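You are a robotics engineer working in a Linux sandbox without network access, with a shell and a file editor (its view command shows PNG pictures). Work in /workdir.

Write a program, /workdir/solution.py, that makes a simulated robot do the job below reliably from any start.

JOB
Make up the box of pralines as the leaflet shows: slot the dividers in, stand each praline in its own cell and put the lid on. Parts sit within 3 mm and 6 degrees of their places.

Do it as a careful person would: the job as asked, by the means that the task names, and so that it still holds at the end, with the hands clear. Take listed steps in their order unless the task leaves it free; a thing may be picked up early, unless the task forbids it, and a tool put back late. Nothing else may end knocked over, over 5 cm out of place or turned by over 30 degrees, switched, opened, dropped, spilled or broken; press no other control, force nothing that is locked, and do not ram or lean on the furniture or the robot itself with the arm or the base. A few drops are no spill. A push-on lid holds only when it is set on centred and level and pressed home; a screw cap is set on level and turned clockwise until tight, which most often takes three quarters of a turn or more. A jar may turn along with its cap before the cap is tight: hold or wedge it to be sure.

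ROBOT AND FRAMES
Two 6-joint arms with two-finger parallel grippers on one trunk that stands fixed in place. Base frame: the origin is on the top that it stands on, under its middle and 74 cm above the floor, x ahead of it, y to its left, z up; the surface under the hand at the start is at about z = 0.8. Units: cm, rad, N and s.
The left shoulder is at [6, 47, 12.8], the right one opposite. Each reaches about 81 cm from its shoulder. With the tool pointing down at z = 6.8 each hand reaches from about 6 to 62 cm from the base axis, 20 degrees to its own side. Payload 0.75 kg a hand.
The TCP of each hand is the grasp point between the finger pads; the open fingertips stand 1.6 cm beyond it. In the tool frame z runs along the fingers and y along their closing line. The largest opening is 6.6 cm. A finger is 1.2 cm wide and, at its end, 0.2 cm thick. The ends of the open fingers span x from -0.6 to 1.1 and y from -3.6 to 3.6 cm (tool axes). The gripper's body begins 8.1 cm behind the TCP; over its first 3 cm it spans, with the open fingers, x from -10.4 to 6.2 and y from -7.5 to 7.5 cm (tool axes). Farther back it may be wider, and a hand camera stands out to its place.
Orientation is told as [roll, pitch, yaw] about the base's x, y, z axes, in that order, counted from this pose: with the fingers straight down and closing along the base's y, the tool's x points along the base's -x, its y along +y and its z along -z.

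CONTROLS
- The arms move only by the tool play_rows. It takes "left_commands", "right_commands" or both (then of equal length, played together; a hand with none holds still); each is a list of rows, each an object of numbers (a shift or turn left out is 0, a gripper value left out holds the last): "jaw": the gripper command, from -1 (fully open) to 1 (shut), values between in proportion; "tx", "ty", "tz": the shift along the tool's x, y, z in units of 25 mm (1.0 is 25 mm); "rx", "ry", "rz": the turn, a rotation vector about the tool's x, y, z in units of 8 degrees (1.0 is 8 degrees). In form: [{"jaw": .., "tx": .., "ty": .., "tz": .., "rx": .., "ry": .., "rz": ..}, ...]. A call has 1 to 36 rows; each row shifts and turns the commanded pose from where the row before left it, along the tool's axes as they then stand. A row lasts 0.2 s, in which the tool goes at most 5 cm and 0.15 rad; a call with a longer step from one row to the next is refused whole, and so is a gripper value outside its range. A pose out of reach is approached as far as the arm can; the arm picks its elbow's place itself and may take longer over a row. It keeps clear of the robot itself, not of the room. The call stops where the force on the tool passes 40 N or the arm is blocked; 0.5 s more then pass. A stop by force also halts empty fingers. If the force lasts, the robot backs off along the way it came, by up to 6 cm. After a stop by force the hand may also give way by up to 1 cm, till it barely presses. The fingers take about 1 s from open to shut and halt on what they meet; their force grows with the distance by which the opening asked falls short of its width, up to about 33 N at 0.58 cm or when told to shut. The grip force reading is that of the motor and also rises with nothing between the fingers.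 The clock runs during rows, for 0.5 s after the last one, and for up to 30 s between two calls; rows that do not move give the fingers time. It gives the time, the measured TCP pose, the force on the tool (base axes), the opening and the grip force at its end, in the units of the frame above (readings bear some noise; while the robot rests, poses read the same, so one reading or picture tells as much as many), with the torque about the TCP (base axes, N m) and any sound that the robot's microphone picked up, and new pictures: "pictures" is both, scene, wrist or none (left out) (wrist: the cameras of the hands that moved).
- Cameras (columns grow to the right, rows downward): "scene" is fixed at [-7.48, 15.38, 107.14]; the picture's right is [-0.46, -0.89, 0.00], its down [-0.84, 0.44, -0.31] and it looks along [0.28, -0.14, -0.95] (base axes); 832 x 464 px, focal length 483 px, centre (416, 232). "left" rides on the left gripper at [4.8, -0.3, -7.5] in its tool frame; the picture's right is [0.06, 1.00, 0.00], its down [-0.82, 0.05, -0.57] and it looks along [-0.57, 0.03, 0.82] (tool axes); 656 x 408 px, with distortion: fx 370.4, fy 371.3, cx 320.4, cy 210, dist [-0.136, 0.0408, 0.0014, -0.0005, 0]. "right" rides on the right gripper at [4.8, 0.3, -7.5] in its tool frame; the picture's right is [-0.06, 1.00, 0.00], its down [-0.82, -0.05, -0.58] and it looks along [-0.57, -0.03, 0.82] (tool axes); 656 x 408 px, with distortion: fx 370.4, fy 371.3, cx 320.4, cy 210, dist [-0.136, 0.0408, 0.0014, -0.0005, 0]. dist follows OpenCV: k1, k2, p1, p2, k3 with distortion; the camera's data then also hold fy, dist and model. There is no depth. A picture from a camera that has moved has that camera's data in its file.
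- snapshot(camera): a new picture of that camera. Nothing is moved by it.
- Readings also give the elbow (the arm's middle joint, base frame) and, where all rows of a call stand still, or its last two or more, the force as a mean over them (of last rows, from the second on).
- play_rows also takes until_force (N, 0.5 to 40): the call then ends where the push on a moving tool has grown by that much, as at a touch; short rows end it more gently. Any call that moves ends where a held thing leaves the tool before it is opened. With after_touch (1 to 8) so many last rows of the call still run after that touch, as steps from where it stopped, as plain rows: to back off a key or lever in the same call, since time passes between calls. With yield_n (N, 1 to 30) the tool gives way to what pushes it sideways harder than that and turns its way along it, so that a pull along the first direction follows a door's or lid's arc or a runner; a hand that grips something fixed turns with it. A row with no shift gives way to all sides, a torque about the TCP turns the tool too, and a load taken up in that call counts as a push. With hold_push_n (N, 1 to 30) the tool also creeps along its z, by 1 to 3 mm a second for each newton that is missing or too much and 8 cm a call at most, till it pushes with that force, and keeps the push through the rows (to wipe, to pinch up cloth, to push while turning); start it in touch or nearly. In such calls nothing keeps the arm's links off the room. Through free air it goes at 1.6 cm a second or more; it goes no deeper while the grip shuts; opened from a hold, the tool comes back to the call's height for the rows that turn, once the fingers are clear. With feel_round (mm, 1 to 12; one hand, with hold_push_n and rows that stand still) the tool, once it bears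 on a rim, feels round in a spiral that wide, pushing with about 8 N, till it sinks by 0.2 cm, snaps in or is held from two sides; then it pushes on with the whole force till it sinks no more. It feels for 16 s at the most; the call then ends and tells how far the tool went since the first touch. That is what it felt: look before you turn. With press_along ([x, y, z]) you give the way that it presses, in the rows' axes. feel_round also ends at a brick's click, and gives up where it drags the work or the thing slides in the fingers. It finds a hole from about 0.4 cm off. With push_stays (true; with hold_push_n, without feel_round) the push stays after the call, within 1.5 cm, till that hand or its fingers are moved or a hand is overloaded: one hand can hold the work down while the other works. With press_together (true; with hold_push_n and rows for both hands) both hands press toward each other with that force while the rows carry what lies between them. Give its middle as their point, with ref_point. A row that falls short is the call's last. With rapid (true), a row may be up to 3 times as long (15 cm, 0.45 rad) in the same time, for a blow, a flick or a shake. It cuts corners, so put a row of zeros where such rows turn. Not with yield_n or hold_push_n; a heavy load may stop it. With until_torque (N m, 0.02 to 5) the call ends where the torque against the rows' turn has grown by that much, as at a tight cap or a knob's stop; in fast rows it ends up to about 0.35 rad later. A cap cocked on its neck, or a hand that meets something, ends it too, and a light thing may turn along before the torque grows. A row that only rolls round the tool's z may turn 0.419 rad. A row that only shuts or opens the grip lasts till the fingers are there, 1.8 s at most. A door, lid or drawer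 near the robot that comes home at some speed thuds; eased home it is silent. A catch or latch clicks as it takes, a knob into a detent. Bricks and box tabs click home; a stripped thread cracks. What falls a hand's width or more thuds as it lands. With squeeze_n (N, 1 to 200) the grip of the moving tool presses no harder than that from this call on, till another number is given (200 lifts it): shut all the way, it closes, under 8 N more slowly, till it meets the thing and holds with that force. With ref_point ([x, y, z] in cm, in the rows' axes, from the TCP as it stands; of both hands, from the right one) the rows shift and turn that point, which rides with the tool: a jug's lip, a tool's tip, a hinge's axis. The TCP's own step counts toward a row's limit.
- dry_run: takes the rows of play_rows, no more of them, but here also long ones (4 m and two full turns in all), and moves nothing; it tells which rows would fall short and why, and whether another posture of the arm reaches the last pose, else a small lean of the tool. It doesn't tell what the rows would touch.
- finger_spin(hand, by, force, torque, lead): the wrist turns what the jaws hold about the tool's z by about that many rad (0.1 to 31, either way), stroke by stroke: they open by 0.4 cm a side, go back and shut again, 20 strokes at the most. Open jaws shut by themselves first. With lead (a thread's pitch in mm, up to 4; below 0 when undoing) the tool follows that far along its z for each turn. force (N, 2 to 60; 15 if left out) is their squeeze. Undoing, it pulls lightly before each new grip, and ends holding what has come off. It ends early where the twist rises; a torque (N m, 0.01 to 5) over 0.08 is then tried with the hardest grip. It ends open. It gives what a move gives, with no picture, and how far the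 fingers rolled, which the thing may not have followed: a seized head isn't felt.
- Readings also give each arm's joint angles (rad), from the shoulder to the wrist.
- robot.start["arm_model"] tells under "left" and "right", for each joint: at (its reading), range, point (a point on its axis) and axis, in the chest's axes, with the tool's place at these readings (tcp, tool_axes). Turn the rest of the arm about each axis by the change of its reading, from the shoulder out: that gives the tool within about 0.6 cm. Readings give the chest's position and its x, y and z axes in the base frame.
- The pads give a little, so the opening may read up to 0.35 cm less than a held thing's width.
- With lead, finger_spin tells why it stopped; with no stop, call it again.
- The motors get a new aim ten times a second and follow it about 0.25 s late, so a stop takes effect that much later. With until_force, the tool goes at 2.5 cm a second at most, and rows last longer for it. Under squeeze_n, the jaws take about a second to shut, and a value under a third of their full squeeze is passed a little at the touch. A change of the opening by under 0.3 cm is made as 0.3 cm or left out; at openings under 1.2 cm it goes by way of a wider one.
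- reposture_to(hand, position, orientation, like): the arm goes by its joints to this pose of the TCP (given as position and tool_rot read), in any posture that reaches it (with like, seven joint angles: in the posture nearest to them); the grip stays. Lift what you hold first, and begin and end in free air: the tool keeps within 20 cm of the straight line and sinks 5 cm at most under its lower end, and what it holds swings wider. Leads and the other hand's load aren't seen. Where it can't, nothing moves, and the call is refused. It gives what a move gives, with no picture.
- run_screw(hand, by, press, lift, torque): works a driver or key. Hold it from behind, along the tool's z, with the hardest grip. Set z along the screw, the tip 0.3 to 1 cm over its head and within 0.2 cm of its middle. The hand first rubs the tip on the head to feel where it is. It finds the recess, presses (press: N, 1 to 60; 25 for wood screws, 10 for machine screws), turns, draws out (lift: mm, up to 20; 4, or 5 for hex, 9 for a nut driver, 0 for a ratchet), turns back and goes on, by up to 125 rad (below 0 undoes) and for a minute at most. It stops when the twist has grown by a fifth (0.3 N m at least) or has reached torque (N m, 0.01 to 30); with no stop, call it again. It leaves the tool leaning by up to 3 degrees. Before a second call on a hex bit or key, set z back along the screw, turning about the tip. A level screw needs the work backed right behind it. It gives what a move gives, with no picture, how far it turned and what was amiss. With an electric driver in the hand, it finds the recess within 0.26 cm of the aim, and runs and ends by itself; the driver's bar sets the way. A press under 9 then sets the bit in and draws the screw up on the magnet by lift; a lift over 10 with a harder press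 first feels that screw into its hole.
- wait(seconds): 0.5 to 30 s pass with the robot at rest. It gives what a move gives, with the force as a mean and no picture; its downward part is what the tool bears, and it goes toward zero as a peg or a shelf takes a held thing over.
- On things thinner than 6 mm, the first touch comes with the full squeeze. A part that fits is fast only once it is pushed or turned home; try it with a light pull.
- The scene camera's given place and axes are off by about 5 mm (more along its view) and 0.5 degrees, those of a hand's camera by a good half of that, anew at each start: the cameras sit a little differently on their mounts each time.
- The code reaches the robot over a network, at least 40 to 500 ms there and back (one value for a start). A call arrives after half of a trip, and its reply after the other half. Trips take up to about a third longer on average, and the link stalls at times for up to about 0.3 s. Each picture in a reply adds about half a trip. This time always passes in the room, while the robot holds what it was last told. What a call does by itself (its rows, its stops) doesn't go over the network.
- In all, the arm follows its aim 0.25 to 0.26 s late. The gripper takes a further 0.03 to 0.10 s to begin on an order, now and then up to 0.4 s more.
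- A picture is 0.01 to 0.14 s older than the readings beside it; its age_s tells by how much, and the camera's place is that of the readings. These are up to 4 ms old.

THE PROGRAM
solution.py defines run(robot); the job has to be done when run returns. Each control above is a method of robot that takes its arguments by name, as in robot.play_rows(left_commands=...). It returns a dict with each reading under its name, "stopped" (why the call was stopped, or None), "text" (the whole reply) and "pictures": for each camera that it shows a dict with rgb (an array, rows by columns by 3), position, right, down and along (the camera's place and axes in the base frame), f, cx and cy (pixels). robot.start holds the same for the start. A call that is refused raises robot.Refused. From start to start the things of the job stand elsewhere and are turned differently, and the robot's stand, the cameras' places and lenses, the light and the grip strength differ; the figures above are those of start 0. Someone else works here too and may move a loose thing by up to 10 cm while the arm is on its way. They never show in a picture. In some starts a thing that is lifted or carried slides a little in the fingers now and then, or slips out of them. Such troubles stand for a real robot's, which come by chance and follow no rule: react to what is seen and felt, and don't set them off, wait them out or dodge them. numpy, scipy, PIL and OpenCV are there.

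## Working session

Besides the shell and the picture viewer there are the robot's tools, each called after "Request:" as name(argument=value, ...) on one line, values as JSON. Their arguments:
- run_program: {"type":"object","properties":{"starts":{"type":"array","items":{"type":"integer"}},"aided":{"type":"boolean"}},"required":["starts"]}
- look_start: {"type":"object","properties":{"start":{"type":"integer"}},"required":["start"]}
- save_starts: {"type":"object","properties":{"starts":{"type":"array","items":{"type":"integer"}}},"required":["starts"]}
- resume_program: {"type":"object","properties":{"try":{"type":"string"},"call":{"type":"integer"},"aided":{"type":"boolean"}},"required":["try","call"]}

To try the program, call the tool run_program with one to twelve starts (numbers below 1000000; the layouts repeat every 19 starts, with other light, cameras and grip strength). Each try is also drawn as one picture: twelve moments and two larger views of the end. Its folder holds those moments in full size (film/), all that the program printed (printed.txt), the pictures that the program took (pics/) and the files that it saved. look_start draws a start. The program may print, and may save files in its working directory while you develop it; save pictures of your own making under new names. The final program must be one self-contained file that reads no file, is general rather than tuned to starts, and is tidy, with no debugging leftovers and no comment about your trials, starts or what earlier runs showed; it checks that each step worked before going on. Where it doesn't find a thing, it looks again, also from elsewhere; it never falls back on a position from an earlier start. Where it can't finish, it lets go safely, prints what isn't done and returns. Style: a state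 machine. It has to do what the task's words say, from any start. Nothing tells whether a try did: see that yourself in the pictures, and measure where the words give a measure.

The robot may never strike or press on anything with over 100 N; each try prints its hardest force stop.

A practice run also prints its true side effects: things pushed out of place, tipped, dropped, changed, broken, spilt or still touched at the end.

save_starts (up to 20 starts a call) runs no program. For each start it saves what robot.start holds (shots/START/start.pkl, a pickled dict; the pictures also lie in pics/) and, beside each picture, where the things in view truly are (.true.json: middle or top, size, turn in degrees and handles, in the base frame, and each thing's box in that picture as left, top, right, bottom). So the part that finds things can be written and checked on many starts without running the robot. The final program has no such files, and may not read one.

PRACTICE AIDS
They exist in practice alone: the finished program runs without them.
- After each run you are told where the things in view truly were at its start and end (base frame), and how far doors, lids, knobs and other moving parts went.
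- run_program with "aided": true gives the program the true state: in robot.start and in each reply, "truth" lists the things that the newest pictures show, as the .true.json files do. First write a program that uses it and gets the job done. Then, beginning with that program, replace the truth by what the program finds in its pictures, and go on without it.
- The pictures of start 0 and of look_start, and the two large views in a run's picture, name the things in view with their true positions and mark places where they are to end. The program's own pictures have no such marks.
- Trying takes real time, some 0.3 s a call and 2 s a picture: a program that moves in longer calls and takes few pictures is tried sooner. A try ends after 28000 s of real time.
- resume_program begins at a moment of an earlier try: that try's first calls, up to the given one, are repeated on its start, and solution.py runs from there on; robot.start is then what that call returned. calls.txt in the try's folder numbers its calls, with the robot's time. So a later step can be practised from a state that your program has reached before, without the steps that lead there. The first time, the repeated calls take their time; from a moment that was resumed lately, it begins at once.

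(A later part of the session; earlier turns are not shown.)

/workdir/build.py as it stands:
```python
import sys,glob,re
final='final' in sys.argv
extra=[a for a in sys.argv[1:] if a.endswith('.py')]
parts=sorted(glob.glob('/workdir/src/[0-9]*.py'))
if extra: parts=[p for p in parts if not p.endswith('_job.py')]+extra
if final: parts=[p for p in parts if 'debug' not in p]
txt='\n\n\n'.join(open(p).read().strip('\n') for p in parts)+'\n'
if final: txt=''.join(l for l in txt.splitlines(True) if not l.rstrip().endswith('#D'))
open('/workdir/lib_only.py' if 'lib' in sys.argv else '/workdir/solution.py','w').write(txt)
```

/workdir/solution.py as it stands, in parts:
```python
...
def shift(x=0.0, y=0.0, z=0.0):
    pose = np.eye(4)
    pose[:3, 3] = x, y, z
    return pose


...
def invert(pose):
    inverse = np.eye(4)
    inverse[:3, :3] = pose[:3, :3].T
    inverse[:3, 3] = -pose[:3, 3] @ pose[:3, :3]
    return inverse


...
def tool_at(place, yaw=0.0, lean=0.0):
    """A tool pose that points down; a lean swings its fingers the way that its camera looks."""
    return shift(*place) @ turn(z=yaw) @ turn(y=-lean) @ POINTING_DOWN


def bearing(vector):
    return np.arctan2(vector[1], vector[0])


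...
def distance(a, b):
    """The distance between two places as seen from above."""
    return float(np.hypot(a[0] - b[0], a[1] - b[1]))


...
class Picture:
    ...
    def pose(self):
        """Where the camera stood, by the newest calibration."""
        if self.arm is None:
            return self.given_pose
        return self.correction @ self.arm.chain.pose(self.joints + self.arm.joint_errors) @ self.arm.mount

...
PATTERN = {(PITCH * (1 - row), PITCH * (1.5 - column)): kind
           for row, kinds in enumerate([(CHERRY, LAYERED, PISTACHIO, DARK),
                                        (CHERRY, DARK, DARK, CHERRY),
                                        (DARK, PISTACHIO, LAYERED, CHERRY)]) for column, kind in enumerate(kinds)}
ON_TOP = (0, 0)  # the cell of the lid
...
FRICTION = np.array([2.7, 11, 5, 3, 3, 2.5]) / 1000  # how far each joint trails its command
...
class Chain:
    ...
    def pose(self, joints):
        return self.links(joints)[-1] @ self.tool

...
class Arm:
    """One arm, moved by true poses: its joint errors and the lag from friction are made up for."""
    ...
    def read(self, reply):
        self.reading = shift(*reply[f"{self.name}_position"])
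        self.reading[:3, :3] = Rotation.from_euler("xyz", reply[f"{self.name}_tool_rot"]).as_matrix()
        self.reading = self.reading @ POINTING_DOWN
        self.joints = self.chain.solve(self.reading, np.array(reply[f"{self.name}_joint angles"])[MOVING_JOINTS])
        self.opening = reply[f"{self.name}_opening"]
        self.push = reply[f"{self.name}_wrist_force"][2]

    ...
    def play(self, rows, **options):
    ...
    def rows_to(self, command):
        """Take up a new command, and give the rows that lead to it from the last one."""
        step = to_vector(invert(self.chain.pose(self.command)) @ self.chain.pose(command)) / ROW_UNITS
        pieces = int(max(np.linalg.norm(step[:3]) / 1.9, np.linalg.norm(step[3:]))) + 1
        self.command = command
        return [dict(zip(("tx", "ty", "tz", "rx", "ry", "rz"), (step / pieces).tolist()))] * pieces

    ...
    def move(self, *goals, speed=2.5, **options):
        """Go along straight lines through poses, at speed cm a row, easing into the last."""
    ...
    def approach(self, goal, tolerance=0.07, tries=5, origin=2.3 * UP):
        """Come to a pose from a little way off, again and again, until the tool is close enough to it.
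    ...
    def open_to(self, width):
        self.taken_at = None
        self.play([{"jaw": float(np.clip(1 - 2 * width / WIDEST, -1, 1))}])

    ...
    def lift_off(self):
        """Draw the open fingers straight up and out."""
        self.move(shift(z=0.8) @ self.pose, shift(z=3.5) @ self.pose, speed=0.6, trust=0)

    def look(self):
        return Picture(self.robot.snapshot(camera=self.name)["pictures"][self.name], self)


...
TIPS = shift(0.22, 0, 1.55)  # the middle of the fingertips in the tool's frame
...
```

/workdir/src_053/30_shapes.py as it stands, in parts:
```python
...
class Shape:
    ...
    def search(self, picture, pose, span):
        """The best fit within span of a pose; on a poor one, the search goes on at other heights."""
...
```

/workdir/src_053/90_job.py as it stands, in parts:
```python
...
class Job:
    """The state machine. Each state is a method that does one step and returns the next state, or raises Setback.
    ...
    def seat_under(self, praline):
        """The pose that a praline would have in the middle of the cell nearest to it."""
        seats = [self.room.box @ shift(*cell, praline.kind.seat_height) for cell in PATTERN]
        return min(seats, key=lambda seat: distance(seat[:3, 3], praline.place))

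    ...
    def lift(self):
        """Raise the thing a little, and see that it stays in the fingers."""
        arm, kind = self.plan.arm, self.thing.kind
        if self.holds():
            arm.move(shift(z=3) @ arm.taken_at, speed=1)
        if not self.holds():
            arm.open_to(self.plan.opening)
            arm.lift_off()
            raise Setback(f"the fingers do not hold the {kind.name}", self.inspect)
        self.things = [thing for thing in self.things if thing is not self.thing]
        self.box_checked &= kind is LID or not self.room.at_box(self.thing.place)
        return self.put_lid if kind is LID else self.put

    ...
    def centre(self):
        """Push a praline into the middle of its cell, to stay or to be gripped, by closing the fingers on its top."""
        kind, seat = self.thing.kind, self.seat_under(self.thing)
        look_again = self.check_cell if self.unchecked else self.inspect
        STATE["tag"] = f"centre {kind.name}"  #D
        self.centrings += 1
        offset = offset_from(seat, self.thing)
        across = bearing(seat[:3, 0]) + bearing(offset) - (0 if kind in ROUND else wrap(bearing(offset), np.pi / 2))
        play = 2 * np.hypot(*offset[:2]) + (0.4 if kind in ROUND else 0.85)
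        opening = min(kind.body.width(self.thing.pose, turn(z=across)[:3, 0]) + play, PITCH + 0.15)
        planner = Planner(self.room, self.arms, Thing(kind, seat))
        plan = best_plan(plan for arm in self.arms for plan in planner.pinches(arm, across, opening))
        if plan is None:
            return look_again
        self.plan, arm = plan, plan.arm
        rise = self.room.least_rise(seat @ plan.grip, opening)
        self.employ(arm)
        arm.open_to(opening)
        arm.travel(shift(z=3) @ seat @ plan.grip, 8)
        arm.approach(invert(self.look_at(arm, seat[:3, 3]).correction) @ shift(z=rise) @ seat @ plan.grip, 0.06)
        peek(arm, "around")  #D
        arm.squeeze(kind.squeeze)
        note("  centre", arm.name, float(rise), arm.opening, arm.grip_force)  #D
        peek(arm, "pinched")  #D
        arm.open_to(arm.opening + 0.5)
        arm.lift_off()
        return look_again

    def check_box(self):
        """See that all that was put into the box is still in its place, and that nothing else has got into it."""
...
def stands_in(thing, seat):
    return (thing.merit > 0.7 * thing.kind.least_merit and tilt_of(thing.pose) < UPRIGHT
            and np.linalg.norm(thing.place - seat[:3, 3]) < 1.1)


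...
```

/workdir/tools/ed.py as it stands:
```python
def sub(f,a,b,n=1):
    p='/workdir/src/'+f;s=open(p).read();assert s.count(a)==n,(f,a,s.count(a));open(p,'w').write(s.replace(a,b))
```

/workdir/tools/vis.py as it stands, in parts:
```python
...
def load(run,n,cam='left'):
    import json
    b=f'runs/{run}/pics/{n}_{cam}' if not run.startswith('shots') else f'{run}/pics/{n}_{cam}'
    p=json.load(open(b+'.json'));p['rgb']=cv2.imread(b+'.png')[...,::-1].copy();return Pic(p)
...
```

```bash
cd /workdir && cat > tools/centr.py <<'EOF'
import sys,glob,re,numpy as np
np.set_printoptions(suppress=True,precision=1,linewidth=200)
first=[];pairs=[]
for run in sys.argv[1:]:
  for f in sorted(glob.glob(f'/workdir/runs/{run}*/printed.txt')):
    last=None;cen=False
    for l in open(f):
        if l.startswith('STATE centre'): cen=True
        if l.startswith('  CELL'):
            o=np.array([float(x) for x in re.search(r'\[(.*?)\]',l).group(1).split()]);k=l.split()[1]
            if cen and last is not None: pairs.append((k,np.hypot(*last[:2]),np.hypot(*o[:2]),last[5],o[5]))
            else: first.append((k,np.hypot(*o[:2])))
            last,cen=o,False
for k in ('dark','cherry','pistachio','layered'):
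    r=np.array([x[1] for x in first if x[0]==k]);print(k,len(r),'over 1.2/1.4/1.6/1.8:',[round((r>t).mean(),2) for t in (1.2,1.4,1.6,1.8)])
    print('   ',' '.join('%.1f>%.1f'%p[1:3]+('(%.0f>%.0f)'%p[3:] if k=='layered' else '') for p in pairs if p[0]==k))
EOF
python tools/centr.py 034 036 037 041
```

```text
dark 131 over 1.2/1.4/1.6/1.8: [np.float64(0.31), np.float64(0.24), np.float64(0.2), np.float64(0.15)]
    5.3>0.7 1.9>0.5 2.9>0.7 3.5>2.2 2.2>0.4 2.2>1.2 2.3>0.6 2.2>5.5 5.5>5.4 5.4>5.2 5.2>1.1 3.4>2.2 2.2>0.9 2.4>1.3 2.0>1.5 1.9>4.3 4.3>1.9 5.2>3.0 3.0>0.7 2.1>0.6 1.8>2.2 2.2>0.5 2.9>5.6 5.6>5.8 5.8>3.0 3.0>0.8 3.5>3.4 3.4>0.6 3.1>1.9 1.9>2.6 2.6>2.3 2.3>1.2 6.2>2.3 2.3>1.4 6.8>2.0 2.0>1.8 3.0>0.3
cherry 101 over 1.2/1.4/1.6/1.8: [np.float64(0.32), np.float64(0.22), np.float64(0.16), np.float64(0.11)]
    2.5>0.8 2.1>0.8 2.1>0.2 2.1>0.5 2.2>1.2 2.5>1.5 1.9>6.0 6.0>2.6 2.6>3.5 3.5>1.1 7.5>1.5 7.0>1.5 5.7>1.6 5.8>0.5
pistachio 65 over 1.2/1.4/1.6/1.8: [np.float64(0.43), np.float64(0.35), np.float64(0.22), np.float64(0.18)]
    2.0>1.8 1.8>0.7 1.8>1.3 1.9>0.7 2.3>0.2 2.4>1.3 2.8>4.3 4.3>3.6 3.6>0.8 2.7>3.2 3.2>1.1 2.0>3.1 3.1>0.4 6.8>1.3 5.9>2.4 2.4>1.1 3.4>1.5
layered 63 over 1.2/1.4/1.6/1.8: [np.float64(0.68), np.float64(0.52), np.float64(0.41), np.float64(0.3)]
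    4.6>5.9(-1>-1) 5.9>1.6(-1>0) 3.1>0.6(0>0) 2.2>3.2(-0>0) 3.2>1.9(0>0) 2.0>0.9(-1>-1) 1.9>0.2(0>-0) 3.0>1.4(0>0) 2.4>1.9(-0>-0) 1.9>1.9(-0>0) 2.0>0.9(0>0) 3.0>0.5(-0>0) 1.8>0.2(0>0) 2.8>0.6(-0>-0) 2.3>1.3(-0>0) 2.8>1.9(-0>0) 2.1>1.6(-0>-0) 2.2>2.5(-0>-0) 2.5>1.5(-0>-1) 3.1>1.4(-1>-0) 9.0>12.0(-0>0) 7.8>3.7(-4>-1) 3.7>1.1(-1>0) 9.5>9.2(0>0) 9.2>7.1(0>1) 7.1>3.6(1>-0) 3.6>1.7(-0>0)
```

```bash
cd /workdir && cat > tools/centr2.py <<'EOF'
import sys,glob,re,numpy as np
np.set_printoptions(suppress=True,precision=1,linewidth=200)
vec=lambda l: np.array([float(x) for x in re.search(r'\[(.*?)\]',l).group(1).split()])
for run in sys.argv[1:]:
  for f in sorted(glob.glob(f'/workdir/runs/{run}*/printed.txt')):
    last=None;cen=False
    for l in open(f):
        if l.startswith('STATE centre'): cen=True;ap=ce=None
        if cen and l.startswith('  approach'): ap=(l.split()[1],vec(l)[:3])
        if cen and l.startswith('  centre'): ce=' '.join(l.split()[1:])
        if l.startswith('  CELL'):
            o=vec(l);k=l.split()[1]
            if cen and last is not None and np.hypot(*o[:2])>2.4: print(f[14:-12].replace('_start',' '),k[:4],re.search(r'\(.*?\)',l).group(0),last[:2],'>',o[:2],ap and ap[0],ap and ap[1],ce)
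            last,cen=o,False
EOF
python tools/centr2.py 034 036 037 041; grep -n -A22 "def pinches" src/70_planning.py; grep -n -A12 "def least_rise" src/60_room.py
```

```text
034 38001 laye (-4.0, -2.0) [-1.3  4.5] > [-0.9  5.9] 4 [-0.4  0.3  0.5] left 0.5 3.86 2.4
034 57000 laye (-4.0, -2.0) [-1.4 -1.7] > [-1.7  2.7] 4 [-0.2 -0.7 -0.9] left 0.5 2.23 1.8
036 57002 dark (0.0, -2.0) [-1.3 -1.8] > [-4.9 -2.5] 3 [ 0.4 -0.3 -0.3] left 0.75 1.84 0.8
036 57002 dark (0.0, -2.0) [-4.9 -2.5] > [-4.5 -3. ] 2 [0.4 0.1 0.1] left 0.75 2.2 2.2
036 57002 dark (0.0, -2.0) [-4.5 -3. ] > [-3.8 -3.5] 3 [ 0.1  0.7 -0. ] left 0.75 2.06 2.1
036 76017 dark (0.0, 2.0) [ 1.  -1.6] > [ 2.6 -3.5] 2 [-0.2  0.5 -1.1] right 0.75 2.1 1.9
036 76017 pist (-4.0, 2.0) [-2.6 -1.1] > [-4.3 -0.8] 3 [-0.3  0.7  0. ] left 0.4 2.71 3.8
036 76017 pist (-4.0, 2.0) [-4.3 -0.8] > [-3.6 -0.2] 2 [-0.2  0.3  0.4] left 0.4 2.77 3.0
036 76017 laye (4.0, 2.0) [-1.7 -1.4] > [-0.8 -2.3] 3 [-0.4 -0.3 -0.1] right 0.5 2.23 9.0
037 57008 dark (0.0, -2.0) [4.2 3. ] > [1.7 2.5] 2 [-0.2  0.2  0.2] left 0.75 2.09 2.1
037 57013 pist (4.0, -2.0) [1.5 2.2] > [2.  2.5] 3 [-0.1  0.   0.1] left 0.4 2.72 3.3
037 57016 cher (0.0, -6.0) [-0.6 -1.8] > [-1.9 -5.7] 4 [-0.2  0.6  0.7] left 0.7 2.39 2.7
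037 57016 cher (0.0, -6.0) [-1.9 -5.7] > [0.6 2.5] 3 [0.2 0.5 0.3] left 0.7 2.37 2.5
037 57016 cher (0.0, -6.0) [0.6 2.5] > [1.1 3.4] 1 [ 0.4  0.1 -0.1] left 0.7 2.34 1.8
037 57016 pist (4.0, -2.0) [-0.3 -1.9] > [-0.3 -3.1] 5 [0.5 0.7 0.3] left 0.4 2.76 1.4
037 57016 dark (0.0, -2.0) [1.9 2.2] > [4.  3.9] 1 [ 0.1 -0.1  0.2] left 0.75 2.24 2.5
037 57016 dark (0.0, -2.0) [4.  3.9] > [3.9 4.2] 5 [-0.9  0.2  0.7] left 0.75 2.13 2.6
037 57016 dark (0.0, -2.0) [3.9 4.2] > [2.  2.2] 5 [-1.4 -0.2 -0.3] left 0.75 2.03 3.0
041 57013 laye (-4.0, -2.0) [-6.5  6.2] > [-7.9  9. ] 5 [ 0.9 -0.2 -0. ] left 0.5 4.58 2.2
041 57013 dark (-4.0, 6.0) [-3.2  1.4] > [-3.1  1.4] 2 [ 0.4 -0.5 -0.1] left 0.75 1.96 4.3
041 57013 dark (0.0, -2.0) [0.4 1.9] > [0.7 2.5] 3 [-0.2 -0.4 -1.1] left 0.75 2.16 3.2
041 57013 pist (4.0, -2.0) [-4.9  3.3] > [-1.1  2.2] 2 [ 0.1 -0.6 -1.1] left 0.4 2.68 11.7
041 57013 laye (4.0, 2.0) [-4.   6.7] > [-3.6  0.8] 1 [ 0.3 -0.5  0.1] left 0.5 2.36 1.2
041 57013 laye (-4.0, -2.0) [-6.5  6.9] > [-6.6  6.5] 1 [ 0.4 -0.6  0.4] left 0.5 2.82 1.8
041 57013 laye (-4.0, -2.0) [-6.6  6.5] > [-3.   6.5] 2 [-0.1  0.4 -0.6] left 0.5 2.3 3.7
041 57013 laye (-4.0, -2.0) [-3.   6.5] > [-3.3  1.3] 2 [ 0.1  0.4 -0. ] left 0.5 2.32 3.7
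149:    def pinches(self, arm, across, opening):
150-        """Grips on the thing where it stands that close along a bearing."""
151-        for side, lean in product((-1, 1), LEANS):
152-            tool = self.tool_on(self.thing.place, across + side * np.pi / 2, lean)
153-            yield Plan(self.strain(arm, tool), arm, invert(self.thing.pose) @ tool, opening, self.thing.pose)
154-
155-
156-def best_plan(plans):
157-    return min((plan for plan in plans if np.isfinite(plan.cost)), key=lambda plan: plan.cost, default=None)
126:    def least_rise(self, tool, opening):
127-        """How much a tool has to be raised for its fingers to fit."""
128-        return next((z for z in np.arange(0, 2, 0.05) if self.finger_room(shift(z=z) @ tool, opening) > 0.02), 2)
129-
130-    def free_places(self, things):
131-        """Places on the bare table well in front of the robot, and how far each is from the nearest thing."""
132-        places = MAP[::6, ::6].reshape(-1, 3)
133-        places = places[(places[:, 0] > 3) & (gaps_to_posts(places) > 14.5)]
134-        room = on_map(self.elbow_room, places)
135-        for thing in things:
136-            radius = 11.5 if thing.kind is LID else 1.5
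137-            room = np.minimum(room, np.linalg.norm((places - thing.place)[:, :2], axis=1) - radius)
138-        return places[room > 2.7], room[room > 2.7]
```

```bash
cd /workdir && python - <<'EOF'
import json,glob
f=glob.glob('shots/*/pics/*scene*.true.json')+glob.glob('shots/*/*.true.json')
d=json.load(open(f[0])); print(str(d)[:500])
EOF
python - <<'EOF'
import os; os.chdir('/workdir')
exec(open('tools/ed.py').read())
sub('90_job.py','''        arm.open_to(arm.opening + 0.5)
        arm.lift_off()
''','''        arm.open_to(arm.opening + 0.5)
        peek(arm, "opened")  #D
        arm.lift_off()
        peek(arm, "lifted")  #D
''')
sub('90_job.py','''        arm.lift_off()
        if cell == ON_TOP:''','''        arm.lift_off()
        peek(arm, "up")  #D
        if cell == ON_TOP:''')
EOF
cat > exp_centre.py <<'EOF'

_init, _needs = Job.__init__, Job.needs_centring
def init(self, robot):
    _init(self, robot); STATE["job"] = self
def needs(self):
    seat = self.seat_under(self.thing)
    return _needs(self) or bool(self.unchecked) and stands_in(self.thing, seat) and self.centrings < 2
def peek(arm, label):
    job = STATE["job"]
    cell = job.plan.cell if label in ("low", "open", "up") else job.unchecked[-1] if job.unchecked else None
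    if cell not in PATTERN: return
    picture = arm.look()
    T = STATE["truth"]
    L = [t["centre"] for t in T if t["name"] == "long divider"]; S = [t["centre"] for t in T if t["name"] == "short divider"]
    if len(L) == 2 and len(S) == 3: STATE["tbox"] = np.array([np.mean(L, 0)[0], np.mean(S, 0)[1]])
    c = STATE.get("tbox", job.room.box[:2, 3].round()) + cell
    P = [t for t in T if "praline" in t["name"] and "box" not in t["name"] and distance(t["centre"], c) < 1.5]
    tips = (invert(job.seat(cell)) @ arm.pose @ TIPS)[:3, 3]
    print("PEEK", label, picture.index, arm.name, PATTERN[cell].name.split()[0], *cell, *(np.round(10 * (P[0]["centre"][:2] - c), 1) if P else (99, 99)), P[0]["tilt"] if P else 99,
          *np.round(10 * tips, 1), arm.opening, round(np.degrees(bearing(arm.pose[:3, 1]))), round(np.degrees(np.arccos(-arm.pose[2, 2]))), flush=True)
Job.__init__, Job.needs_centring = init, needs
EOF
python build.py && cat exp_centre.py >> solution.py && python -c "import ast;ast.parse(open('solution.py').read())"
```

```text
{'time_s': 0.0, 'things': [{'name': 'long divider', 'centre': [20.9, 36.0, 1.7], 'size': [16.4, 0.2, 1.8], 'yaw': -90.0, 'tilt': 0, 'foot_top_z': [0.8, 2.6], 'box': [212, 267, 303, 277]}, {'name': 'long divider', 'centre': [23.7, 36.0, 1.7], 'size': [16.4, 0.2, 1.8], 'yaw': -90.0, 'tilt': 0, 'foot_top_z': [0.8, 2.6], 'box': [215, 252, 305, 263]}, {'name': 'short divider', 'centre': [26.5, 36.0, 1.7], 'size': [12.4, 0.2, 1.8], 'yaw': -90.0, 'tilt': 0, 'foot_top_z': [0.8, 2.6], 'box': [227, 238, 2
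```

Request:
run_program(starts=[57016,57002], aided=true)

```text
start 57016: the program ran to its end; ended at 3104 s after 1366 calls; force stops 0; side effects: none; picture: runs/055_start57016/film.png
truly, at the start (base frame, cm): long divider middle [20.9, 36.0, 1.7], turned -90.0 degrees; long divider middle [23.7, 36.0, 1.7], turned -90.0 degrees; short divider middle [26.5, 36.0, 1.7], turned -90.0 degrees; short divider middle [29.3, 36.0, 1.7], turned -90.0 degrees; short divider middle [32.1, 36.0, 1.7], turned -90.0 degrees; dark praline middle [16.5, -5.3, 1.2], turned -5.0 degrees; dark praline middle [45.0, -29.4, 1.2], turned -94.0 degrees; dark praline middle [17.4, -32.4, 1.2], turned 73.0 degrees; dark praline middle [14.0, -11.3, 1.2], turned -174.0 degrees; cherry praline middle [33.8, -26.2, 2.7], turned 31.0 degrees; cherry praline middle [13.1, 4.2, 1.3], turned -3.0 degrees; cherry praline middle [15.7, -18.7, 1.3], turned 11.0 degrees; cherry praline middle [36.6, -13.9, 2.7], turned 20.0 degrees; pistachio praline middle [46.1, 14.7, 1.2], turned -86.0 degrees; pistachio praline middle [27.8, -17.0, 2.6], turned 123.0 degrees; layered praline middle [34.2, -34.9, 1.2], turned -142.0 degrees
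truly, at the end (base frame, cm): long divider middle [33.1, 10.1, 2.1], turned -90.0 degrees; long divider middle [29.1, 10.1, 2.1], turned -90.0 degrees; short divider middle [31.1, 6.1, 2.1], turned 0.0 degrees; short divider middle [31.1, 10.0, 2.1], turned 0.0 degrees; short divider middle [31.1, 14.1, 2.1], turned 0.0 degrees; dark praline middle [27.1, 16.0, 2.4], turned 32.0 degrees; dark praline middle [31.1, 12.1, 2.4], turned -18.0 degrees; dark praline middle [31.1, 8.0, 2.4], turned 94.0 degrees; dark praline middle [35.2, 4.1, 2.4], turned 160.0 degrees; cherry praline middle [31.1, 16.2, 2.5], turned 93.0 degrees; cherry praline middle [35.1, 16.1, 2.5], turned 26.0 degrees; cherry praline middle [31.1, 4.0, 2.5], turned -21.0 degrees; cherry praline middle [27.1, 4.0, 2.5], turned 32.0 degrees; pistachio praline middle [27.0, 12.0, 2.4], turned -117.0 degrees; pistachio praline middle [35.2, 8.0, 2.4], turned 126.0 degrees; layered praline middle [35.2, 11.9, 2.4], turned 90.0 degrees

start 57002: the program ran to its end; ended at 2303 s after 1155 calls; force stops 0; side effects: none; picture: runs/055_start57002/film.png
truly, at the start (base frame, cm): long divider middle [20.9, 36.0, 1.7], turned -90.0 degrees; long divider middle [23.7, 36.0, 1.7], turned -90.0 degrees; short divider middle [26.5, 36.0, 1.7], turned -90.0 degrees; short divider middle [29.3, 36.0, 1.7], turned -90.0 degrees; short divider middle [32.1, 36.0, 1.7], turned -90.0 degrees; dark praline middle [49.1, 1.4, 1.2], turned -140.0 degrees; dark praline middle [42.7, -35.0, 1.2], turned 162.0 degrees; dark praline middle [43.4, -9.4, 1.2], turned 29.0 degrees; dark praline middle [35.5, -26.6, 2.6], turned 141.0 degrees; cherry praline middle [35.4, -14.7, 2.7], turned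 142.0 degrees; cherry praline middle [19.2, -9.7, 1.3], turned -171.0 degrees; cherry praline middle [12.3, -5.3, 1.3], turned 55.0 degrees; cherry praline middle [12.5, -17.6, 1.3], turned -17.0 degrees; pistachio praline middle [32.0, -6.8, 2.6], turned 147.0 degrees; pistachio praline middle [18.9, -21.5, 1.2], turned 102.0 degrees; layered praline middle [43.9, -2.4, 1.2], turned 8.0 degrees
truly, at the end (base frame, cm): long divider middle [33.0, 9.9, 2.1], turned -90.0 degrees; long divider middle [29.0, 9.9, 2.1], turned -90.0 degrees; short divider middle [31.0, 5.9, 2.1], turned 0.0 degrees; short divider middle [31.0, 9.9, 2.1], turned 0.0 degrees; short divider middle [31.0, 14.0, 2.1], turned 0.0 degrees; dark praline middle [27.0, 15.9, 2.4], turned -150.0 degrees; dark praline middle [35.1, 3.9, 2.4], turned -169.0 degrees; dark praline middle [31.0, 11.9, 2.4], turned 68.0 degrees; dark praline middle [31.0, 7.8, 2.4], turned 157.0 degrees; cherry praline middle [26.9, 3.9, 2.5], turned 144.0 degrees; cherry praline middle [31.0, 3.9, 2.5], turned -125.0 degrees; cherry praline middle [31.0, 16.1, 2.5], turned 10.0 degrees; cherry praline middle [34.9, 16.0, 2.5], turned -34.0 degrees; pistachio praline middle [35.1, 7.9, 2.4], turned 135.0 degrees; pistachio praline middle [26.9, 11.8, 2.4], turned 134.0 degrees; layered praline middle [35.1, 11.9, 2.4], turned 0.0 degrees
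```

```bash
cd /workdir && cp solution_053.py solution.py; cat > tools/peeks.py <<'EOF'
import sys,glob,numpy as np
np.set_printoptions(suppress=True,precision=1,linewidth=200)
S={'low':[],'around':[]}
for f in sorted(glob.glob(f'/workdir/runs/{sys.argv[1]}*/printed.txt')):
    G=[]
    for l in open(f):
        if l.startswith('PEEK'):
            w=l.split()
            if w[1] in S: G.append([])
            G[-1].append(w)
    for g in G:
        a=np.radians(float(g[0][14]));R=np.array([[np.cos(a),np.sin(a)],[-np.sin(a),np.cos(a)]])
        P=np.array([[*(R@np.array(w[7:9],float)),float(w[9]),*(R@np.array(w[10:12],float)),float(w[12]),float(w[13])] for w in g])
        if np.abs(P[:,2]).max()>90: continue
        S[g[0][1]].append(P)
        if np.hypot(*P[-1,:2])>float(sys.argv[2]):
            print(f[-17:-12],g[0][1][:3],g[0][2],g[0][3][0],g[0][4][:4],'dir',g[0][14],'lean',g[0][15],' | '.join('%4.1f %4.1f t%d (%4.1f %4.1f %4.1f) %.2f'%tuple(p) for p in P[:-1]),'| %4.1f %4.1f'%tuple(P[-1,:2]))
for k,v in S.items():
    v=np.array(v);print(k,len(v),'rms praline along, across by step',np.sqrt((v[:,:,:2]**2).mean(0)).ravel())
EOF
python tools/peeks.py 055 1.7
```

```text
57002 low 88 r dark dir 135 lean 9 -0.7 -2.1 t1 (-4.0 -0.1  1.2) 2.74 | -0.7 -2.1 t0 (-4.0 -0.9  1.2) 3.04 | -0.7 -2.1
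57002 aro 103 r dark dir 120 lean 9  0.9 -0.5 t0 (-4.1 -0.5  6.9) 3.64 | -2.4 -2.1 t0 (-5.7 -1.7  8.2) 1.54 | -2.4 -2.1 t0 (-5.4 -1.7  7.0) 2.06 | -3.2 -1.6
57002 aro 111 r dark dir 119 lean 9 -3.2 -1.7 t0 (-2.8 -0.5  6.8) 3.92 | -3.0 -1.2 t0 (-6.5 -2.7  5.6) 2.30 | -2.7 -0.8 t0 (-5.8 -1.1  3.4) 2.84 | -2.7 -0.8
57002 aro 119 r dark dir 123 lean 9 -2.8 -0.6 t0 (-4.8 -0.7  7.5) 3.60 | -1.9 -1.1 t0 (-6.2 -0.9  4.9) 2.40 | -1.9 -1.1 t0 (-6.3 -0.8  4.9) 2.90 | -1.9 -1.1
57002 low 131 r dark dir 135 lean 9 -1.4 -1.4 t0 (-5.3  0.4  2.0) 2.72 | -1.4 -1.4 t0 (-5.7 -0.8  1.5) 3.02 | -1.4 -1.4
57002 low 158 r dark dir 135 lean 18  0.0 -2.8 t32 (-4.5 -2.1  2.1) 2.76 | -0.0  5.7 t0 (-6.0 -2.9  2.1) 3.06 | -0.7  6.4
57002 aro 165 l dark dir 43 lean 0 -6.3 -0.9 t0 ( 0.6 -3.9  8.0) 4.20 | -2.1 -0.8 t0 (-1.2 -3.4  6.5) 2.28 | -2.1 -0.8 t0 (-1.1 -3.4  6.5) 2.78 | -2.1 -0.8
57002 low 302 r pist dir 135 lean 18 -1.9 -0.9 t0 (-5.9 -0.6  3.5) 2.76 | -1.6 -1.2 t0 (-6.4 -0.1  3.4) 3.04 | -1.9 -0.9
57002 aro 309 l pist dir 117 lean 0 -1.5 -1.5 t0 (-2.8 -3.5  7.6) 3.62 | -1.2 -1.6 t0 (-3.0 -3.5  7.2) 2.74 | -0.9 -1.8 t0 (-2.8 -3.4  6.4) 3.24 | -1.5 -1.5
57002 low 329 r pist dir 135 lean 18 -2.6 -1.6 t0 (-5.6 -2.6  3.5) 2.76 | -1.2 -1.6 t0 (-4.8 -1.4  2.5) 3.04 | -1.4 -1.4
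57016 low 114 r dark dir 136 lean 9  0.2 -1.6 t6 (-1.9 -1.0 -3.4) 2.68 | -0.4 -1.8 t0 (-1.9 -1.8  0.7) 2.99 | -0.4 -1.8
57016 aro 121 l dark dir -11 lean 1  1.3  1.3 t0 ( 1.3 -1.1  7.0) 3.30 | -1.9  1.7 t0 ( 0.4 -1.6  5.9) 2.11 | -1.9  1.7 t0 ( 0.4 -1.6  5.9) 2.60 | -1.9  1.7
57016 aro 129 l dark dir -56 lean 0 -2.5 -0.1 t0 ( 1.4 -0.3  5.9) 3.90 | -2.0  0.1 t0 ( 2.0 -0.1  5.6) 3.35 | -2.2  0.3 t0 ( 1.8  0.4  6.0) 3.82 | -2.2  0.3
57016 aro 137 l dark dir -55 lean 0 -2.5  0.5 t0 ( 0.7 -0.0  5.7) 3.93 | -2.2  0.3 t0 ( 0.7 -0.0  4.9) 2.29 | -2.0  0.2 t0 ( 0.7 -0.1  4.9) 2.81 | -2.0  0.2
57016 aro 204 l cher dir 57 lean 0  0.8  0.5 t0 (-0.0 -1.2  4.5) 3.17 |  2.2  0.3 t1 ( 2.2 -2.7  4.1) 2.44 |  2.2  0.3 t0 ( 2.2 -2.9  4.0) 2.94 |  2.2  0.3
57016 low 283 l cher dir 45 lean 0  1.4  1.4 t1 ( 1.3 -2.8  1.6) 2.63 |  1.4  2.8 t0 ( 1.3 -3.0  1.3) 2.91 |  1.4  2.8
57016 low 433 l laye dir 0 lean 0 -1.0 -0.7 t0 (-0.7  0.6  0.6) 2.29 | -1.0 -1.7 t0 (-1.1  0.6  0.7) 2.52 | -1.0 -1.7
57016 aro 440 l laye dir 1 lean 0 -1.0 -1.7 t0 (-0.1  0.6  6.4) 3.61 | -2.0 -1.7 t0 (-1.1  0.4  4.6) 2.26 | -2.0 -1.7 t0 (-0.8  1.3  4.6) 2.78 | -2.0 -1.7
57016 aro 448 l laye dir 0 lean 0 -2.0 -1.7 t0 ( 1.4  0.9  6.7) 3.77 |  1.0 -1.7 t0 ( 1.6  1.4  5.7) 2.29 |  1.0 -1.7 t0 ( 1.9  2.1  5.6) 2.81 |  1.0 -1.7
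57016 aro 462 l pist dir 74 lean 0  0.6 -0.9 t0 ( 2.1 -2.2  6.0) 3.33 |  3.7 -1.0 t0 ( 4.0 -3.1  5.8) 2.73 |  3.4 -1.1 t0 ( 3.0 -2.7  5.9) 3.22 |  3.4 -1.1
57016 aro 470 l pist dir 73 lean 0  3.5 -1.0 t0 ( 0.9 -1.3  5.9) 3.90 |  2.8 -1.2 t0 ( 3.8 -2.7  5.8) 2.73 |  2.5 -0.3 t0 ( 2.3 -2.0  6.1) 3.22 |  2.5 -0.3
low 22 rms praline along, across by step [1.1 1.2 0.8 1.8 0.8 1.8]
around 56 rms praline along, across by step [1.7 0.8 1.3 0.9 1.3 0.9 1.3 0.8]
```

```bash
cd /workdir && cat > t90.py <<'EOF'
import pickle,glob,numpy as np
np.set_printoptions(suppress=True,precision=1,linewidth=200)
D={}
for d in sorted(glob.glob('runs/055*')):
    st,LOG=pickle.load(open(d+'/log.pkl','rb')); LAGS=pickle.load(open(d+'/lags.pkl','rb'))
    prev=None
    for l in open(d+'/printed.txt'):
        if l.startswith('PEEK'):
            w=l.split();j=LOG[int(w[2])]['joints']
            if w[1] in('pinched','opened','open'):
                dj=1000*(j-prev);D.setdefault(w[1],[]).append(dj)
                if w[1]=='pinched':
                    k=int(np.argmin([np.abs(x[1]-prev).sum() for x in LAGS]));g=LAGS[k]
                    D.setdefault('ways',[]).append(g[2])
                    if abs(dj[0])>2.5 or abs(dj[3])>5: print(w[2],w[3][0],dj,'ways',g[2],'miss',1000*g[3],'since',1000*(prev-g[1]))
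            prev=j
for k,v in D.items(): print(k,len(v),np.mean(v,0),np.std(v,0))
print('along ways',(np.array(D['pinched'])*np.array(D['ways'])).mean(0))
print(np.sort(np.array(D['pinched'])[:,0]*np.array(D['ways'])[:,0]))
EOF
python t90.py
```

```text
104 r [ 0.  -2.2  0.5 -9.7 -0.2  5.7] ways [-1.  1.  1. -1. -1.  1.] miss [-3.1 -0.5  2.2  6.1 -2.4 -3.2] since [0. 0. 0. 0. 0. 0.]
112 r [-5.1 -0.5  5.6 -6.3 -5.7  4.4] ways [-1.  1.  1. -1. -1.  1.] miss [-0.7  1.7 -0.9  4.8 -0.9 -3.4] since [0. 0. 0. 0. 0. 0.]
120 r [-0.1  2.1  5.1 -6.2 -4.9  2.6] ways [-1.  1.  1. -1. -1.  1.] miss [-0.1  3.2 -5.6  0.2  3.5 -2.8] since [0. 0. 0. 0. 0. 0.]
139 l [ 1.9  1.1  4.4 -6.1 -5.4  4.7] ways [ 1.  1.  1. -1. -1.  1.] miss [-2.3  0.8 -3.7  4.   4.1 -2.8] since [0. 0. 0. 0. 0. 0.]
147 l [ 3.8  2.4  0.3 -5.9 -0.1  4.6] ways [ 1.  1.  1. -1. -1.  1.] miss [ 0.5 -1.1  0.9 -1.6 -0.4  4.3] since [0. 0. 0. 0. 0. 0.]
166 l [ 5.2  3.4  0.2 -2.  -0.4  0.1] ways [ 1.  1.  1. -1. -1.  1.] miss [ 0.5 -0.8 -0.2 -0.6 -1.   5.7] since [0. 0. 0. 0. 0. 0.]
193 r [ 0.2  4.  -2.3 -5.3  1.   2.2] ways [-1.  1.  1. -1. -1.  1.] miss [-0.8 -3.   8.7  0.9 -6.8 -0.5] since [0. 0. 0. 0. 0. 0.]
228 l [ 2.5  1.1  2.8 -3.1 -5.9  4.2] ways [ 1.  1.  1. -1. -1.  1.] miss [-0.7  2.5  1.9 -0.4 -5.5  1.6] since [0. 0. 0. 0. 0. 0.]
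310 l [-2.2  0.5  0.7  5.6 -2.3 -3.2] ways [-1.  1.  1.  1. -1. -1.] miss [ 0.  -2.   3.2  0.1 -2.2  4. ] since [0. 0. 0. 0. 0. 0.]
364 l [  1.4  -0.    5.2  -6.2 -10.3   1.8] ways [ 1.  1.  1. -1. -1.  1.] miss [-1.9  1.  -0.4  1.5  0.8 -2.9] since [0. 0. 0. 0. 0. 0.]
372 l [ -2.5  -0.1   3.8   7.2  -1.8 -10.6] ways [-1.  1.  1.  1. -1. -1.] miss [ 0.  -0.1 -4.8 -0.1  5.4 -0.8] since [0. 0. 0. 0. 0. 0.]
391 l [ 3.   2.6  1.  -4.7 -2.  -0.9] ways [ 1.  1.  1. -1. -1.  1.] miss [-0.2 -2.4  6.4 -2.1 -9.2  4.2] since [0. 0. 0. 0. 0. 0.]
399 l [-4.4  2.2  0.6  6.7 -5.6 -2.6] ways [-1.  1.  1.  1. -1. -1.] miss [-0.   0.8 -0.5 -0.6  2.  -0.3] since [0. 0. 0. 0. 0. 0.]
95 l [-2.8 -1.8  1.8  1.8 -6.2 -2.8] ways [-1.  1.  1.  1. -1. -1.] miss [-1.9  3.8 -2.7  3.7  2.8 -3.2] since [0. 0. 0. 0. 0. 0.]
103 l [-5.   3.   3.   8.2 -3.4 -7.1] ways [-1.  1.  1.  1. -1. -1.] miss [ 1.9 -2.3  1.6 -7.1 -2.7  2.8] since [0. 0. 0. 0. 0. 0.]
138 l [-3.3  0.9  1.3  7.6 -2.5 -5.3] ways [-1.  1.  1.  1. -1. -1.] miss [ 2.5  1.4 -1.5 -5.1  0.7 -1.6] since [0. 0. 0. 0. 0. 0.]
146 l [-3.6 -0.4  4.2  6.7 -7.2 -4.2] ways [-1.  1.  1.  1. -1. -1.] miss [-0.4  1.  -6.3 -0.   8.6 -1.9] since [0. 0. 0. 0. 0. 0.]
178 l [-4.3  1.  -0.2  5.7 -1.9 -8.9] ways [-1.  1.  1.  1. -1. -1.] miss [-0.  -2.3  2.   0.8  1.6  1. ] since [0. 0. 0. 0. 0. 0.]
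197 l [ 3.3  1.   0.2 -6.   0.5  0.5] ways [ 1.  1.  1. -1. -1.  1.] miss [-1.4 -4.5  7.2 -1.7 -8.2  2.8] since [0. 0. 0. 0. 0. 0.]
205 l [-6.4  0.4  1.1  1.8 -2.5 -5. ] ways [-1.  1.  1.  1. -1. -1.] miss [ 1.  -3.2  7.9  2.1 -2.9  2.1] since [0. 0. 0. 0. 0. 0.]
267 l [ 3.5  0.3  5.9 -7.3 -7.8  9.1] ways [ 1.  1.  1. -1. -1.  1.] miss [ 0.   2.5  0.6  3.2 -1.8 -1.4] since [0. 0. 0. 0. 0. 0.]
299 l [-4.8  9.1  1.2  6.5 -6.1 -1. ] ways [-1.  1.  1.  1. -1. -1.] miss [-3.7 -3.1  3.7 -3.  -6.7 -3.2] since [0. 0. 0. 0. 0. 0.]
318 l [-1.8 -0.   4.6  8.3 -5.  -2.6] ways [-1.  1.  1.  1. -1. -1.] miss [-0.8 -0.2 -0.4 -0.9  0.3  0.2] since [0. 0. 0. 0. 0. 0.]
326 l [ 5.  -0.5  1.6 -4.6 -9.4  6.7] ways [ 1.  1.  1. -1. -1.  1.] miss [-0.6  0.1  2.1  6.5  0.8 -4. ] since [0. 0. 0. 0. 0. 0.]
355 l [-1.8  1.6  3.2  5.2 -3.9  0.5] ways [-1.  1.  1.  1. -1. -1.] miss [ 1.4 -4.5  1.5 -2.6  0.8  0. ] since [0. 0. 0. 0. 0. 0.]
363 l [-5.4 -1.3  4.1  4.3 -1.9 -3.9] ways [-1.  1.  1.  1. -1. -1.] miss [ 0.9  3.  -3.4  0.3  0.8  1.2] since [0. 0. 0. 0. 0. 0.]
390 l [ 4.4  0.9  0.7 -7.1 -0.9  9.8] ways [ 1.  1.  1. -1. -1.  1.] miss [ 0.6  2.1 -2.6 -1.5  3.2  2.5] since [0. 0. 0. 0. 0. 0.]
409 l [-3.9 -0.1  1.2  3.  -1.9 -0.2] ways [-1.  1.  1.  1. -1. -1.] miss [-0.5  0.   1.3 -0.9 -2.9 -1.2] since [0. 0. 0. 0. 0. 0.]
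441 l [-0.5  4.  -0.1  5.7  0.6 -5.7] ways [-1.  1.  1.  1. -1. -1.] miss [ 1.3 -1.4  2.2 -2.7 -4.4  3.5] since [0. 0. 0. 0. 0. 0.]
449 l [-3.2  0.8  2.2  5.4 -2.7 -2.3] ways [-1.  1.  1.  1. -1. -1.] miss [-1.2 -1.  -0.2  0.2  1.9 -1.5] since [0. 0. 0. 0. 0. 0.]
463 l [-5.8 -0.5  1.6  3.6  0.2  2. ] ways [-1.  1.  1.  1. -1. -1.] miss [-2.1  0.9 -0.5  2.6 -0.1 -4.6] since [0. 0. 0. 0. 0. 0.]
471 l [-7.  -0.3  0.8  1.2  1.  -2.5] ways [-1.  1.  1.  1. -1. -1.] miss [ 0.4 -1.7  4.6  1.1 -3.4 -3.3] since [0. 0. 0. 0. 0. 0.]
open 24 [-0.2  0.1  0.7  1.3 -1.5 -1.3] [1.1 1.8 3.  4.  4.4 3.2]
pinched 60 [-0.7  1.1  1.8  0.5 -2.9 -0. ] [2.9 1.9 2.  4.6 3.  4.3]
ways 60 [-0.1  1.   1.   0.  -1.  -0.1] [1. 0. 0. 1. 0. 1.]
opened 60 [ 0.1  0.1  0.3  0.3  0.1 -0.5] [0.8 1.1 1.5 2.  1.9 3. ]
along ways [2.3 1.1 1.8 3.8 2.9 2.5]
[-1.2 -0.4 -0.3 -0.3 -0.2 -0.   0.1  0.3  0.4  0.5  0.6  0.8  0.8  0.9  0.9  0.9  1.   1.1  1.2  1.3  1.3  1.4  1.4  1.7  1.8  1.8  1.8  1.9  1.9  2.   2.1  2.1  2.2  2.2  2.4  2.4  2.5  2.5  2.5
  2.8  3.   3.2  3.3  3.3  3.5  3.6  3.8  3.9  4.3  4.4  4.4  4.8  5.   5.   5.1  5.2  5.4  5.8  6.4  7. ]
```

```bash
cd /workdir && cat > t91.py <<'EOF'
import pickle,glob,numpy as np
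np.set_printoptions(suppress=True,precision=1,linewidth=200)
D={}
for d in sorted(glob.glob('runs/055*')):
    st,LOG=pickle.load(open(d+'/log.pkl','rb')); LAGS=pickle.load(open(d+'/lags.pkl','rb'))
    # last approach of each put
    last=[g for g,h in zip(LAGS,LAGS[1:]) if g[5].startswith('put') and not h[5].startswith('put')]
    for l in open(d+'/printed.txt'):
        if l.startswith('PEEK'):
            w=l.split();j=LOG[int(w[2])]['joints']
            if w[1]=='low': g=min(last,key=lambda x:np.abs(x[1]-j).sum()); prev=g[1]
            if w[1] in('low','open'): D.setdefault(w[1],[]).append(1000*(j-prev)*g[2]); prev=j
for k,v in D.items(): print(k,len(v),'along ways',np.mean(v,0),np.std(v,0))
EOF
python t91.py; sed -n 395,402p runs/055_start57016/calls.txt | cut -c1-150
```

```text
low 24 along ways [ 1.   7.1  6.5  2.1 11.1  3.3] [1.7 4.5 9.9 3.5 8.5 5.2]
open 24 along ways [-0.   0.6  0.7  0.9  1.5  0.4] [1.2 1.7 3.  4.  4.4 3.4]
395 861.2 s play_rows
396 861.4 s snapshot
397 865.6 s play_rows
398 865.9 s snapshot
399 872.5 s play_rows
400 872.8 s snapshot
401 876.4 s play_rows
402 878.6 s play_rows
```

```bash
cd /workdir && cat > exp_relax.py <<'EOF'

def run(robot):
    robot = Spy(robot); rng = np.random.default_rng(1)
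    arm = Arm(robot, "left")
    for n in range(96):
        share, mode = (0, 0.6, 1.0, 1.4)[n % 4], (n // 4) % 2
        goal = tool_at((31 + rng.uniform(-4, 4), 12 + rng.uniform(-4, 4), 14), rng.uniform(-2.2, 0.2), 0)
        arm.open_to(2.0); arm.move(shift(z=3) @ goal); arm.approach(goal, 0.06)
        j0, p0, ways = arm.joints, arm.pose @ TIPS, arm.ways
        rows = arm.rows_to(arm.command - share * arm.ways * FRICTION) if share else []
        if mode == 0: arm.play(rows + [{"jaw": 1.0}], squeeze_n=2.5)
        else: arm.play(rows + [{"jaw": 0.25}])
        print("RELAX", mode, share, *np.round(1000 * (arm.joints - j0) * ways, 2), *np.round(10 * ((arm.pose @ TIPS)[:3, 3] - p0[:3, 3]), 2), *np.round(10 * ((arm.pose @ TIPS)[:3, 3] - (goal @ TIPS)[:3, 3]), 2))
    print(" " * 3000)
EOF
cat > tools/relax.py <<'EOF'
import sys,glob,numpy as np
np.set_printoptions(suppress=True,precision=2,linewidth=200)
R=np.array([[float(x) for x in l.split()[1:]] for f in glob.glob(f'/workdir/runs/{sys.argv[1]}*/printed.txt') for l in open(f) if l.startswith('RELAX')])
for m in np.unique(R[:,0]):
  for s in np.unique(R[:,1]):
    r=R[(R[:,0]==m)&(R[:,1]==s)];print(m,s,len(r),r[:,2:8].mean(0).round(1),r[:,2:8].std(0).round(1),'moved xy rms %.2f'%np.sqrt((r[:,8:10]**2).sum(1).mean()),'final xy rms %.2f'%np.sqrt((r[:,11:13]**2).sum(1).mean()),'z %.2f %.2f'%(r[:,13].mean(),r[:,13].std()))
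EOF
python build.py && cat exp_relax.py >> solution.py && python -c "import ast;ast.parse(open('solution.py').read())"
```

```text
(no output)
```

Request:
run_program(starts=[57016,57002], aided=true)

```text
start 57016: the program ran to its end; ended at 1385 s after 577 calls; force stops 0; side effects: none; picture: runs/056_start57016/film.png
truly, at the start (base frame, cm): long divider middle [20.9, 36.0, 1.7], turned -90.0 degrees; long divider middle [23.7, 36.0, 1.7], turned -90.0 degrees; short divider middle [26.5, 36.0, 1.7], turned -90.0 degrees; short divider middle [29.3, 36.0, 1.7], turned -90.0 degrees; short divider middle [32.1, 36.0, 1.7], turned -90.0 degrees; dark praline middle [16.5, -5.3, 1.2], turned -5.0 degrees; dark praline middle [45.0, -29.4, 1.2], turned -94.0 degrees; dark praline middle [17.4, -32.4, 1.2], turned 73.0 degrees; dark praline middle [14.0, -11.3, 1.2], turned -174.0 degrees; cherry praline middle [33.8, -26.2, 2.7], turned 31.0 degrees; cherry praline middle [13.1, 4.2, 1.3], turned -3.0 degrees; cherry praline middle [15.7, -18.7, 1.3], turned 11.0 degrees; cherry praline middle [36.6, -13.9, 2.7], turned 20.0 degrees; pistachio praline middle [46.1, 14.7, 1.2], turned -86.0 degrees; pistachio praline middle [27.8, -17.0, 2.6], turned 123.0 degrees; layered praline middle [34.2, -34.9, 1.2], turned -142.0 degrees
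truly, at the end (base frame, cm): long divider middle [20.9, 36.0, 1.7], turned -90.0 degrees; long divider middle [23.7, 36.0, 1.7], turned -90.0 degrees; short divider middle [26.5, 36.0, 1.7], turned -90.0 degrees; short divider middle [29.3, 36.0, 1.7], turned -90.0 degrees; short divider middle [32.1, 36.0, 1.7], turned -90.0 degrees; dark praline middle [16.5, -5.3, 1.2], turned -5.0 degrees; dark praline middle [45.0, -29.4, 1.2], turned -94.0 degrees; dark praline middle [17.4, -32.4, 1.2], turned 73.0 degrees; dark praline middle [14.0, -11.3, 1.2], turned -174.0 degrees; cherry praline middle [33.8, -26.2, 2.7], turned 31.0 degrees; cherry praline middle [13.1, 4.2, 1.3], turned -3.0 degrees; cherry praline middle [15.7, -18.7, 1.3], turned 11.0 degrees; cherry praline middle [36.6, -13.9, 2.7], turned 20.0 degrees; pistachio praline middle [46.1, 14.7, 1.2], turned -86.0 degrees; pistachio praline middle [27.8, -17.0, 2.6], turned 123.0 degrees; layered praline middle [34.2, -34.9, 1.2], turned -142.0 degrees

start 57002: the program ran to its end; ended at 1062 s after 500 calls; force stops 0; side effects: none; picture: runs/056_start57002/film.png
truly, at the start (base frame, cm): long divider middle [20.9, 36.0, 1.7], turned -90.0 degrees; long divider middle [23.7, 36.0, 1.7], turned -90.0 degrees; short divider middle [26.5, 36.0, 1.7], turned -90.0 degrees; short divider middle [29.3, 36.0, 1.7], turned -90.0 degrees; short divider middle [32.1, 36.0, 1.7], turned -90.0 degrees; dark praline middle [49.1, 1.4, 1.2], turned -140.0 degrees; dark praline middle [42.7, -35.0, 1.2], turned 162.0 degrees; dark praline middle [43.4, -9.4, 1.2], turned 29.0 degrees; dark praline middle [35.5, -26.6, 2.6], turned 141.0 degrees; cherry praline middle [35.4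, -14.7, 2.7], turned 142.0 degrees; cherry praline middle [19.2, -9.7, 1.3], turned -171.0 degrees; cherry praline middle [12.3, -5.3, 1.3], turned 55.0 degrees; cherry praline middle [12.5, -17.6, 1.3], turned -17.0 degrees; pistachio praline middle [32.0, -6.8, 2.6], turned 147.0 degrees; pistachio praline middle [18.9, -21.5, 1.2], turned 102.0 degrees; layered praline middle [43.9, -2.4, 1.2], turned 8.0 degrees
truly, at the end (base frame, cm): long divider middle [20.9, 36.0, 1.7], turned -90.0 degrees; long divider middle [23.7, 36.0, 1.7], turned -90.0 degrees; short divider middle [26.5, 36.0, 1.7], turned -90.0 degrees; short divider middle [29.3, 36.0, 1.7], turned -90.0 degrees; short divider middle [32.1, 36.0, 1.7], turned -90.0 degrees; dark praline middle [49.1, 1.4, 1.2], turned -140.0 degrees; dark praline middle [42.7, -35.0, 1.2], turned 162.0 degrees; dark praline middle [43.4, -9.4, 1.2], turned 29.0 degrees; dark praline middle [35.5, -26.6, 2.6], turned 141.0 degrees; cherry praline middle [35.4, -14.7, 2.7], turned 142.0 degrees; cherry praline middle [19.2, -9.7, 1.3], turned -171.0 degrees; cherry praline middle [12.3, -5.3, 1.3], turned 55.0 degrees; cherry praline middle [12.5, -17.6, 1.3], turned -17.0 degrees; pistachio praline middle [32.0, -6.8, 2.6], turned 147.0 degrees; pistachio praline middle [18.9, -21.5, 1.2], turned 102.0 degrees; layered praline middle [43.9, -2.4, 1.2], turned 8.0 degrees
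```

```bash
cd /workdir && cp solution_053.py solution.py; python tools/relax.py 056
```

```text
0.0 0.0 24 [2.1 1.7 2.6 3.4 2.3 2.9] [1.7 1.7 2.7 2.5 3.6 2.4] moved xy rms 0.62 final xy rms 0.87 z -1.49 0.95
0.0 0.6 24 [0.8 0.1 1.8 1.2 1.1 1.7] [1.3 1.2 2.8 2.4 4.3 3. ] moved xy rms 0.73 final xy rms 0.91 z -0.42 0.99
0.0 1.0 24 [ 0.2  0.   0.5  0.6 -0.6  0.3] [1.  0.6 1.5 1.8 2.5 1.8] moved xy rms 0.60 final xy rms 0.75 z 0.29 0.59
0.0 1.4 24 [-0.   0.   0.2 -0.  -0.5 -0.7] [0.7 0.7 1.3 1.9 3.  2.4] moved xy rms 0.71 final xy rms 0.99 z 0.25 0.84
1.0 0.0 24 [0.3 0.7 0.2 0.3 0.4 0.8] [0.6 1.2 1.4 2.3 1.8 1.7] moved xy rms 0.47 final xy rms 0.75 z -0.13 0.82
1.0 0.6 24 [0.7 0.  1.2 1.3 1.3 0.8] [1.3 0.7 1.3 2.7 2.  2.5] moved xy rms 0.61 final xy rms 0.76 z -0.10 0.86
1.0 1.0 24 [ 0.5 -0.   0.5  1.3  0.   0.9] [0.9 0.6 1.  2.1 1.8 1.9] moved xy rms 0.41 final xy rms 0.70 z 0.17 0.68
1.0 1.4 24 [ 0.6  0.2  0.2  0.6 -0.6  0.6] [1.  0.6 1.5 2.7 3.3 1.4] moved xy rms 0.77 final xy rms 0.94 z -0.04 0.56
```

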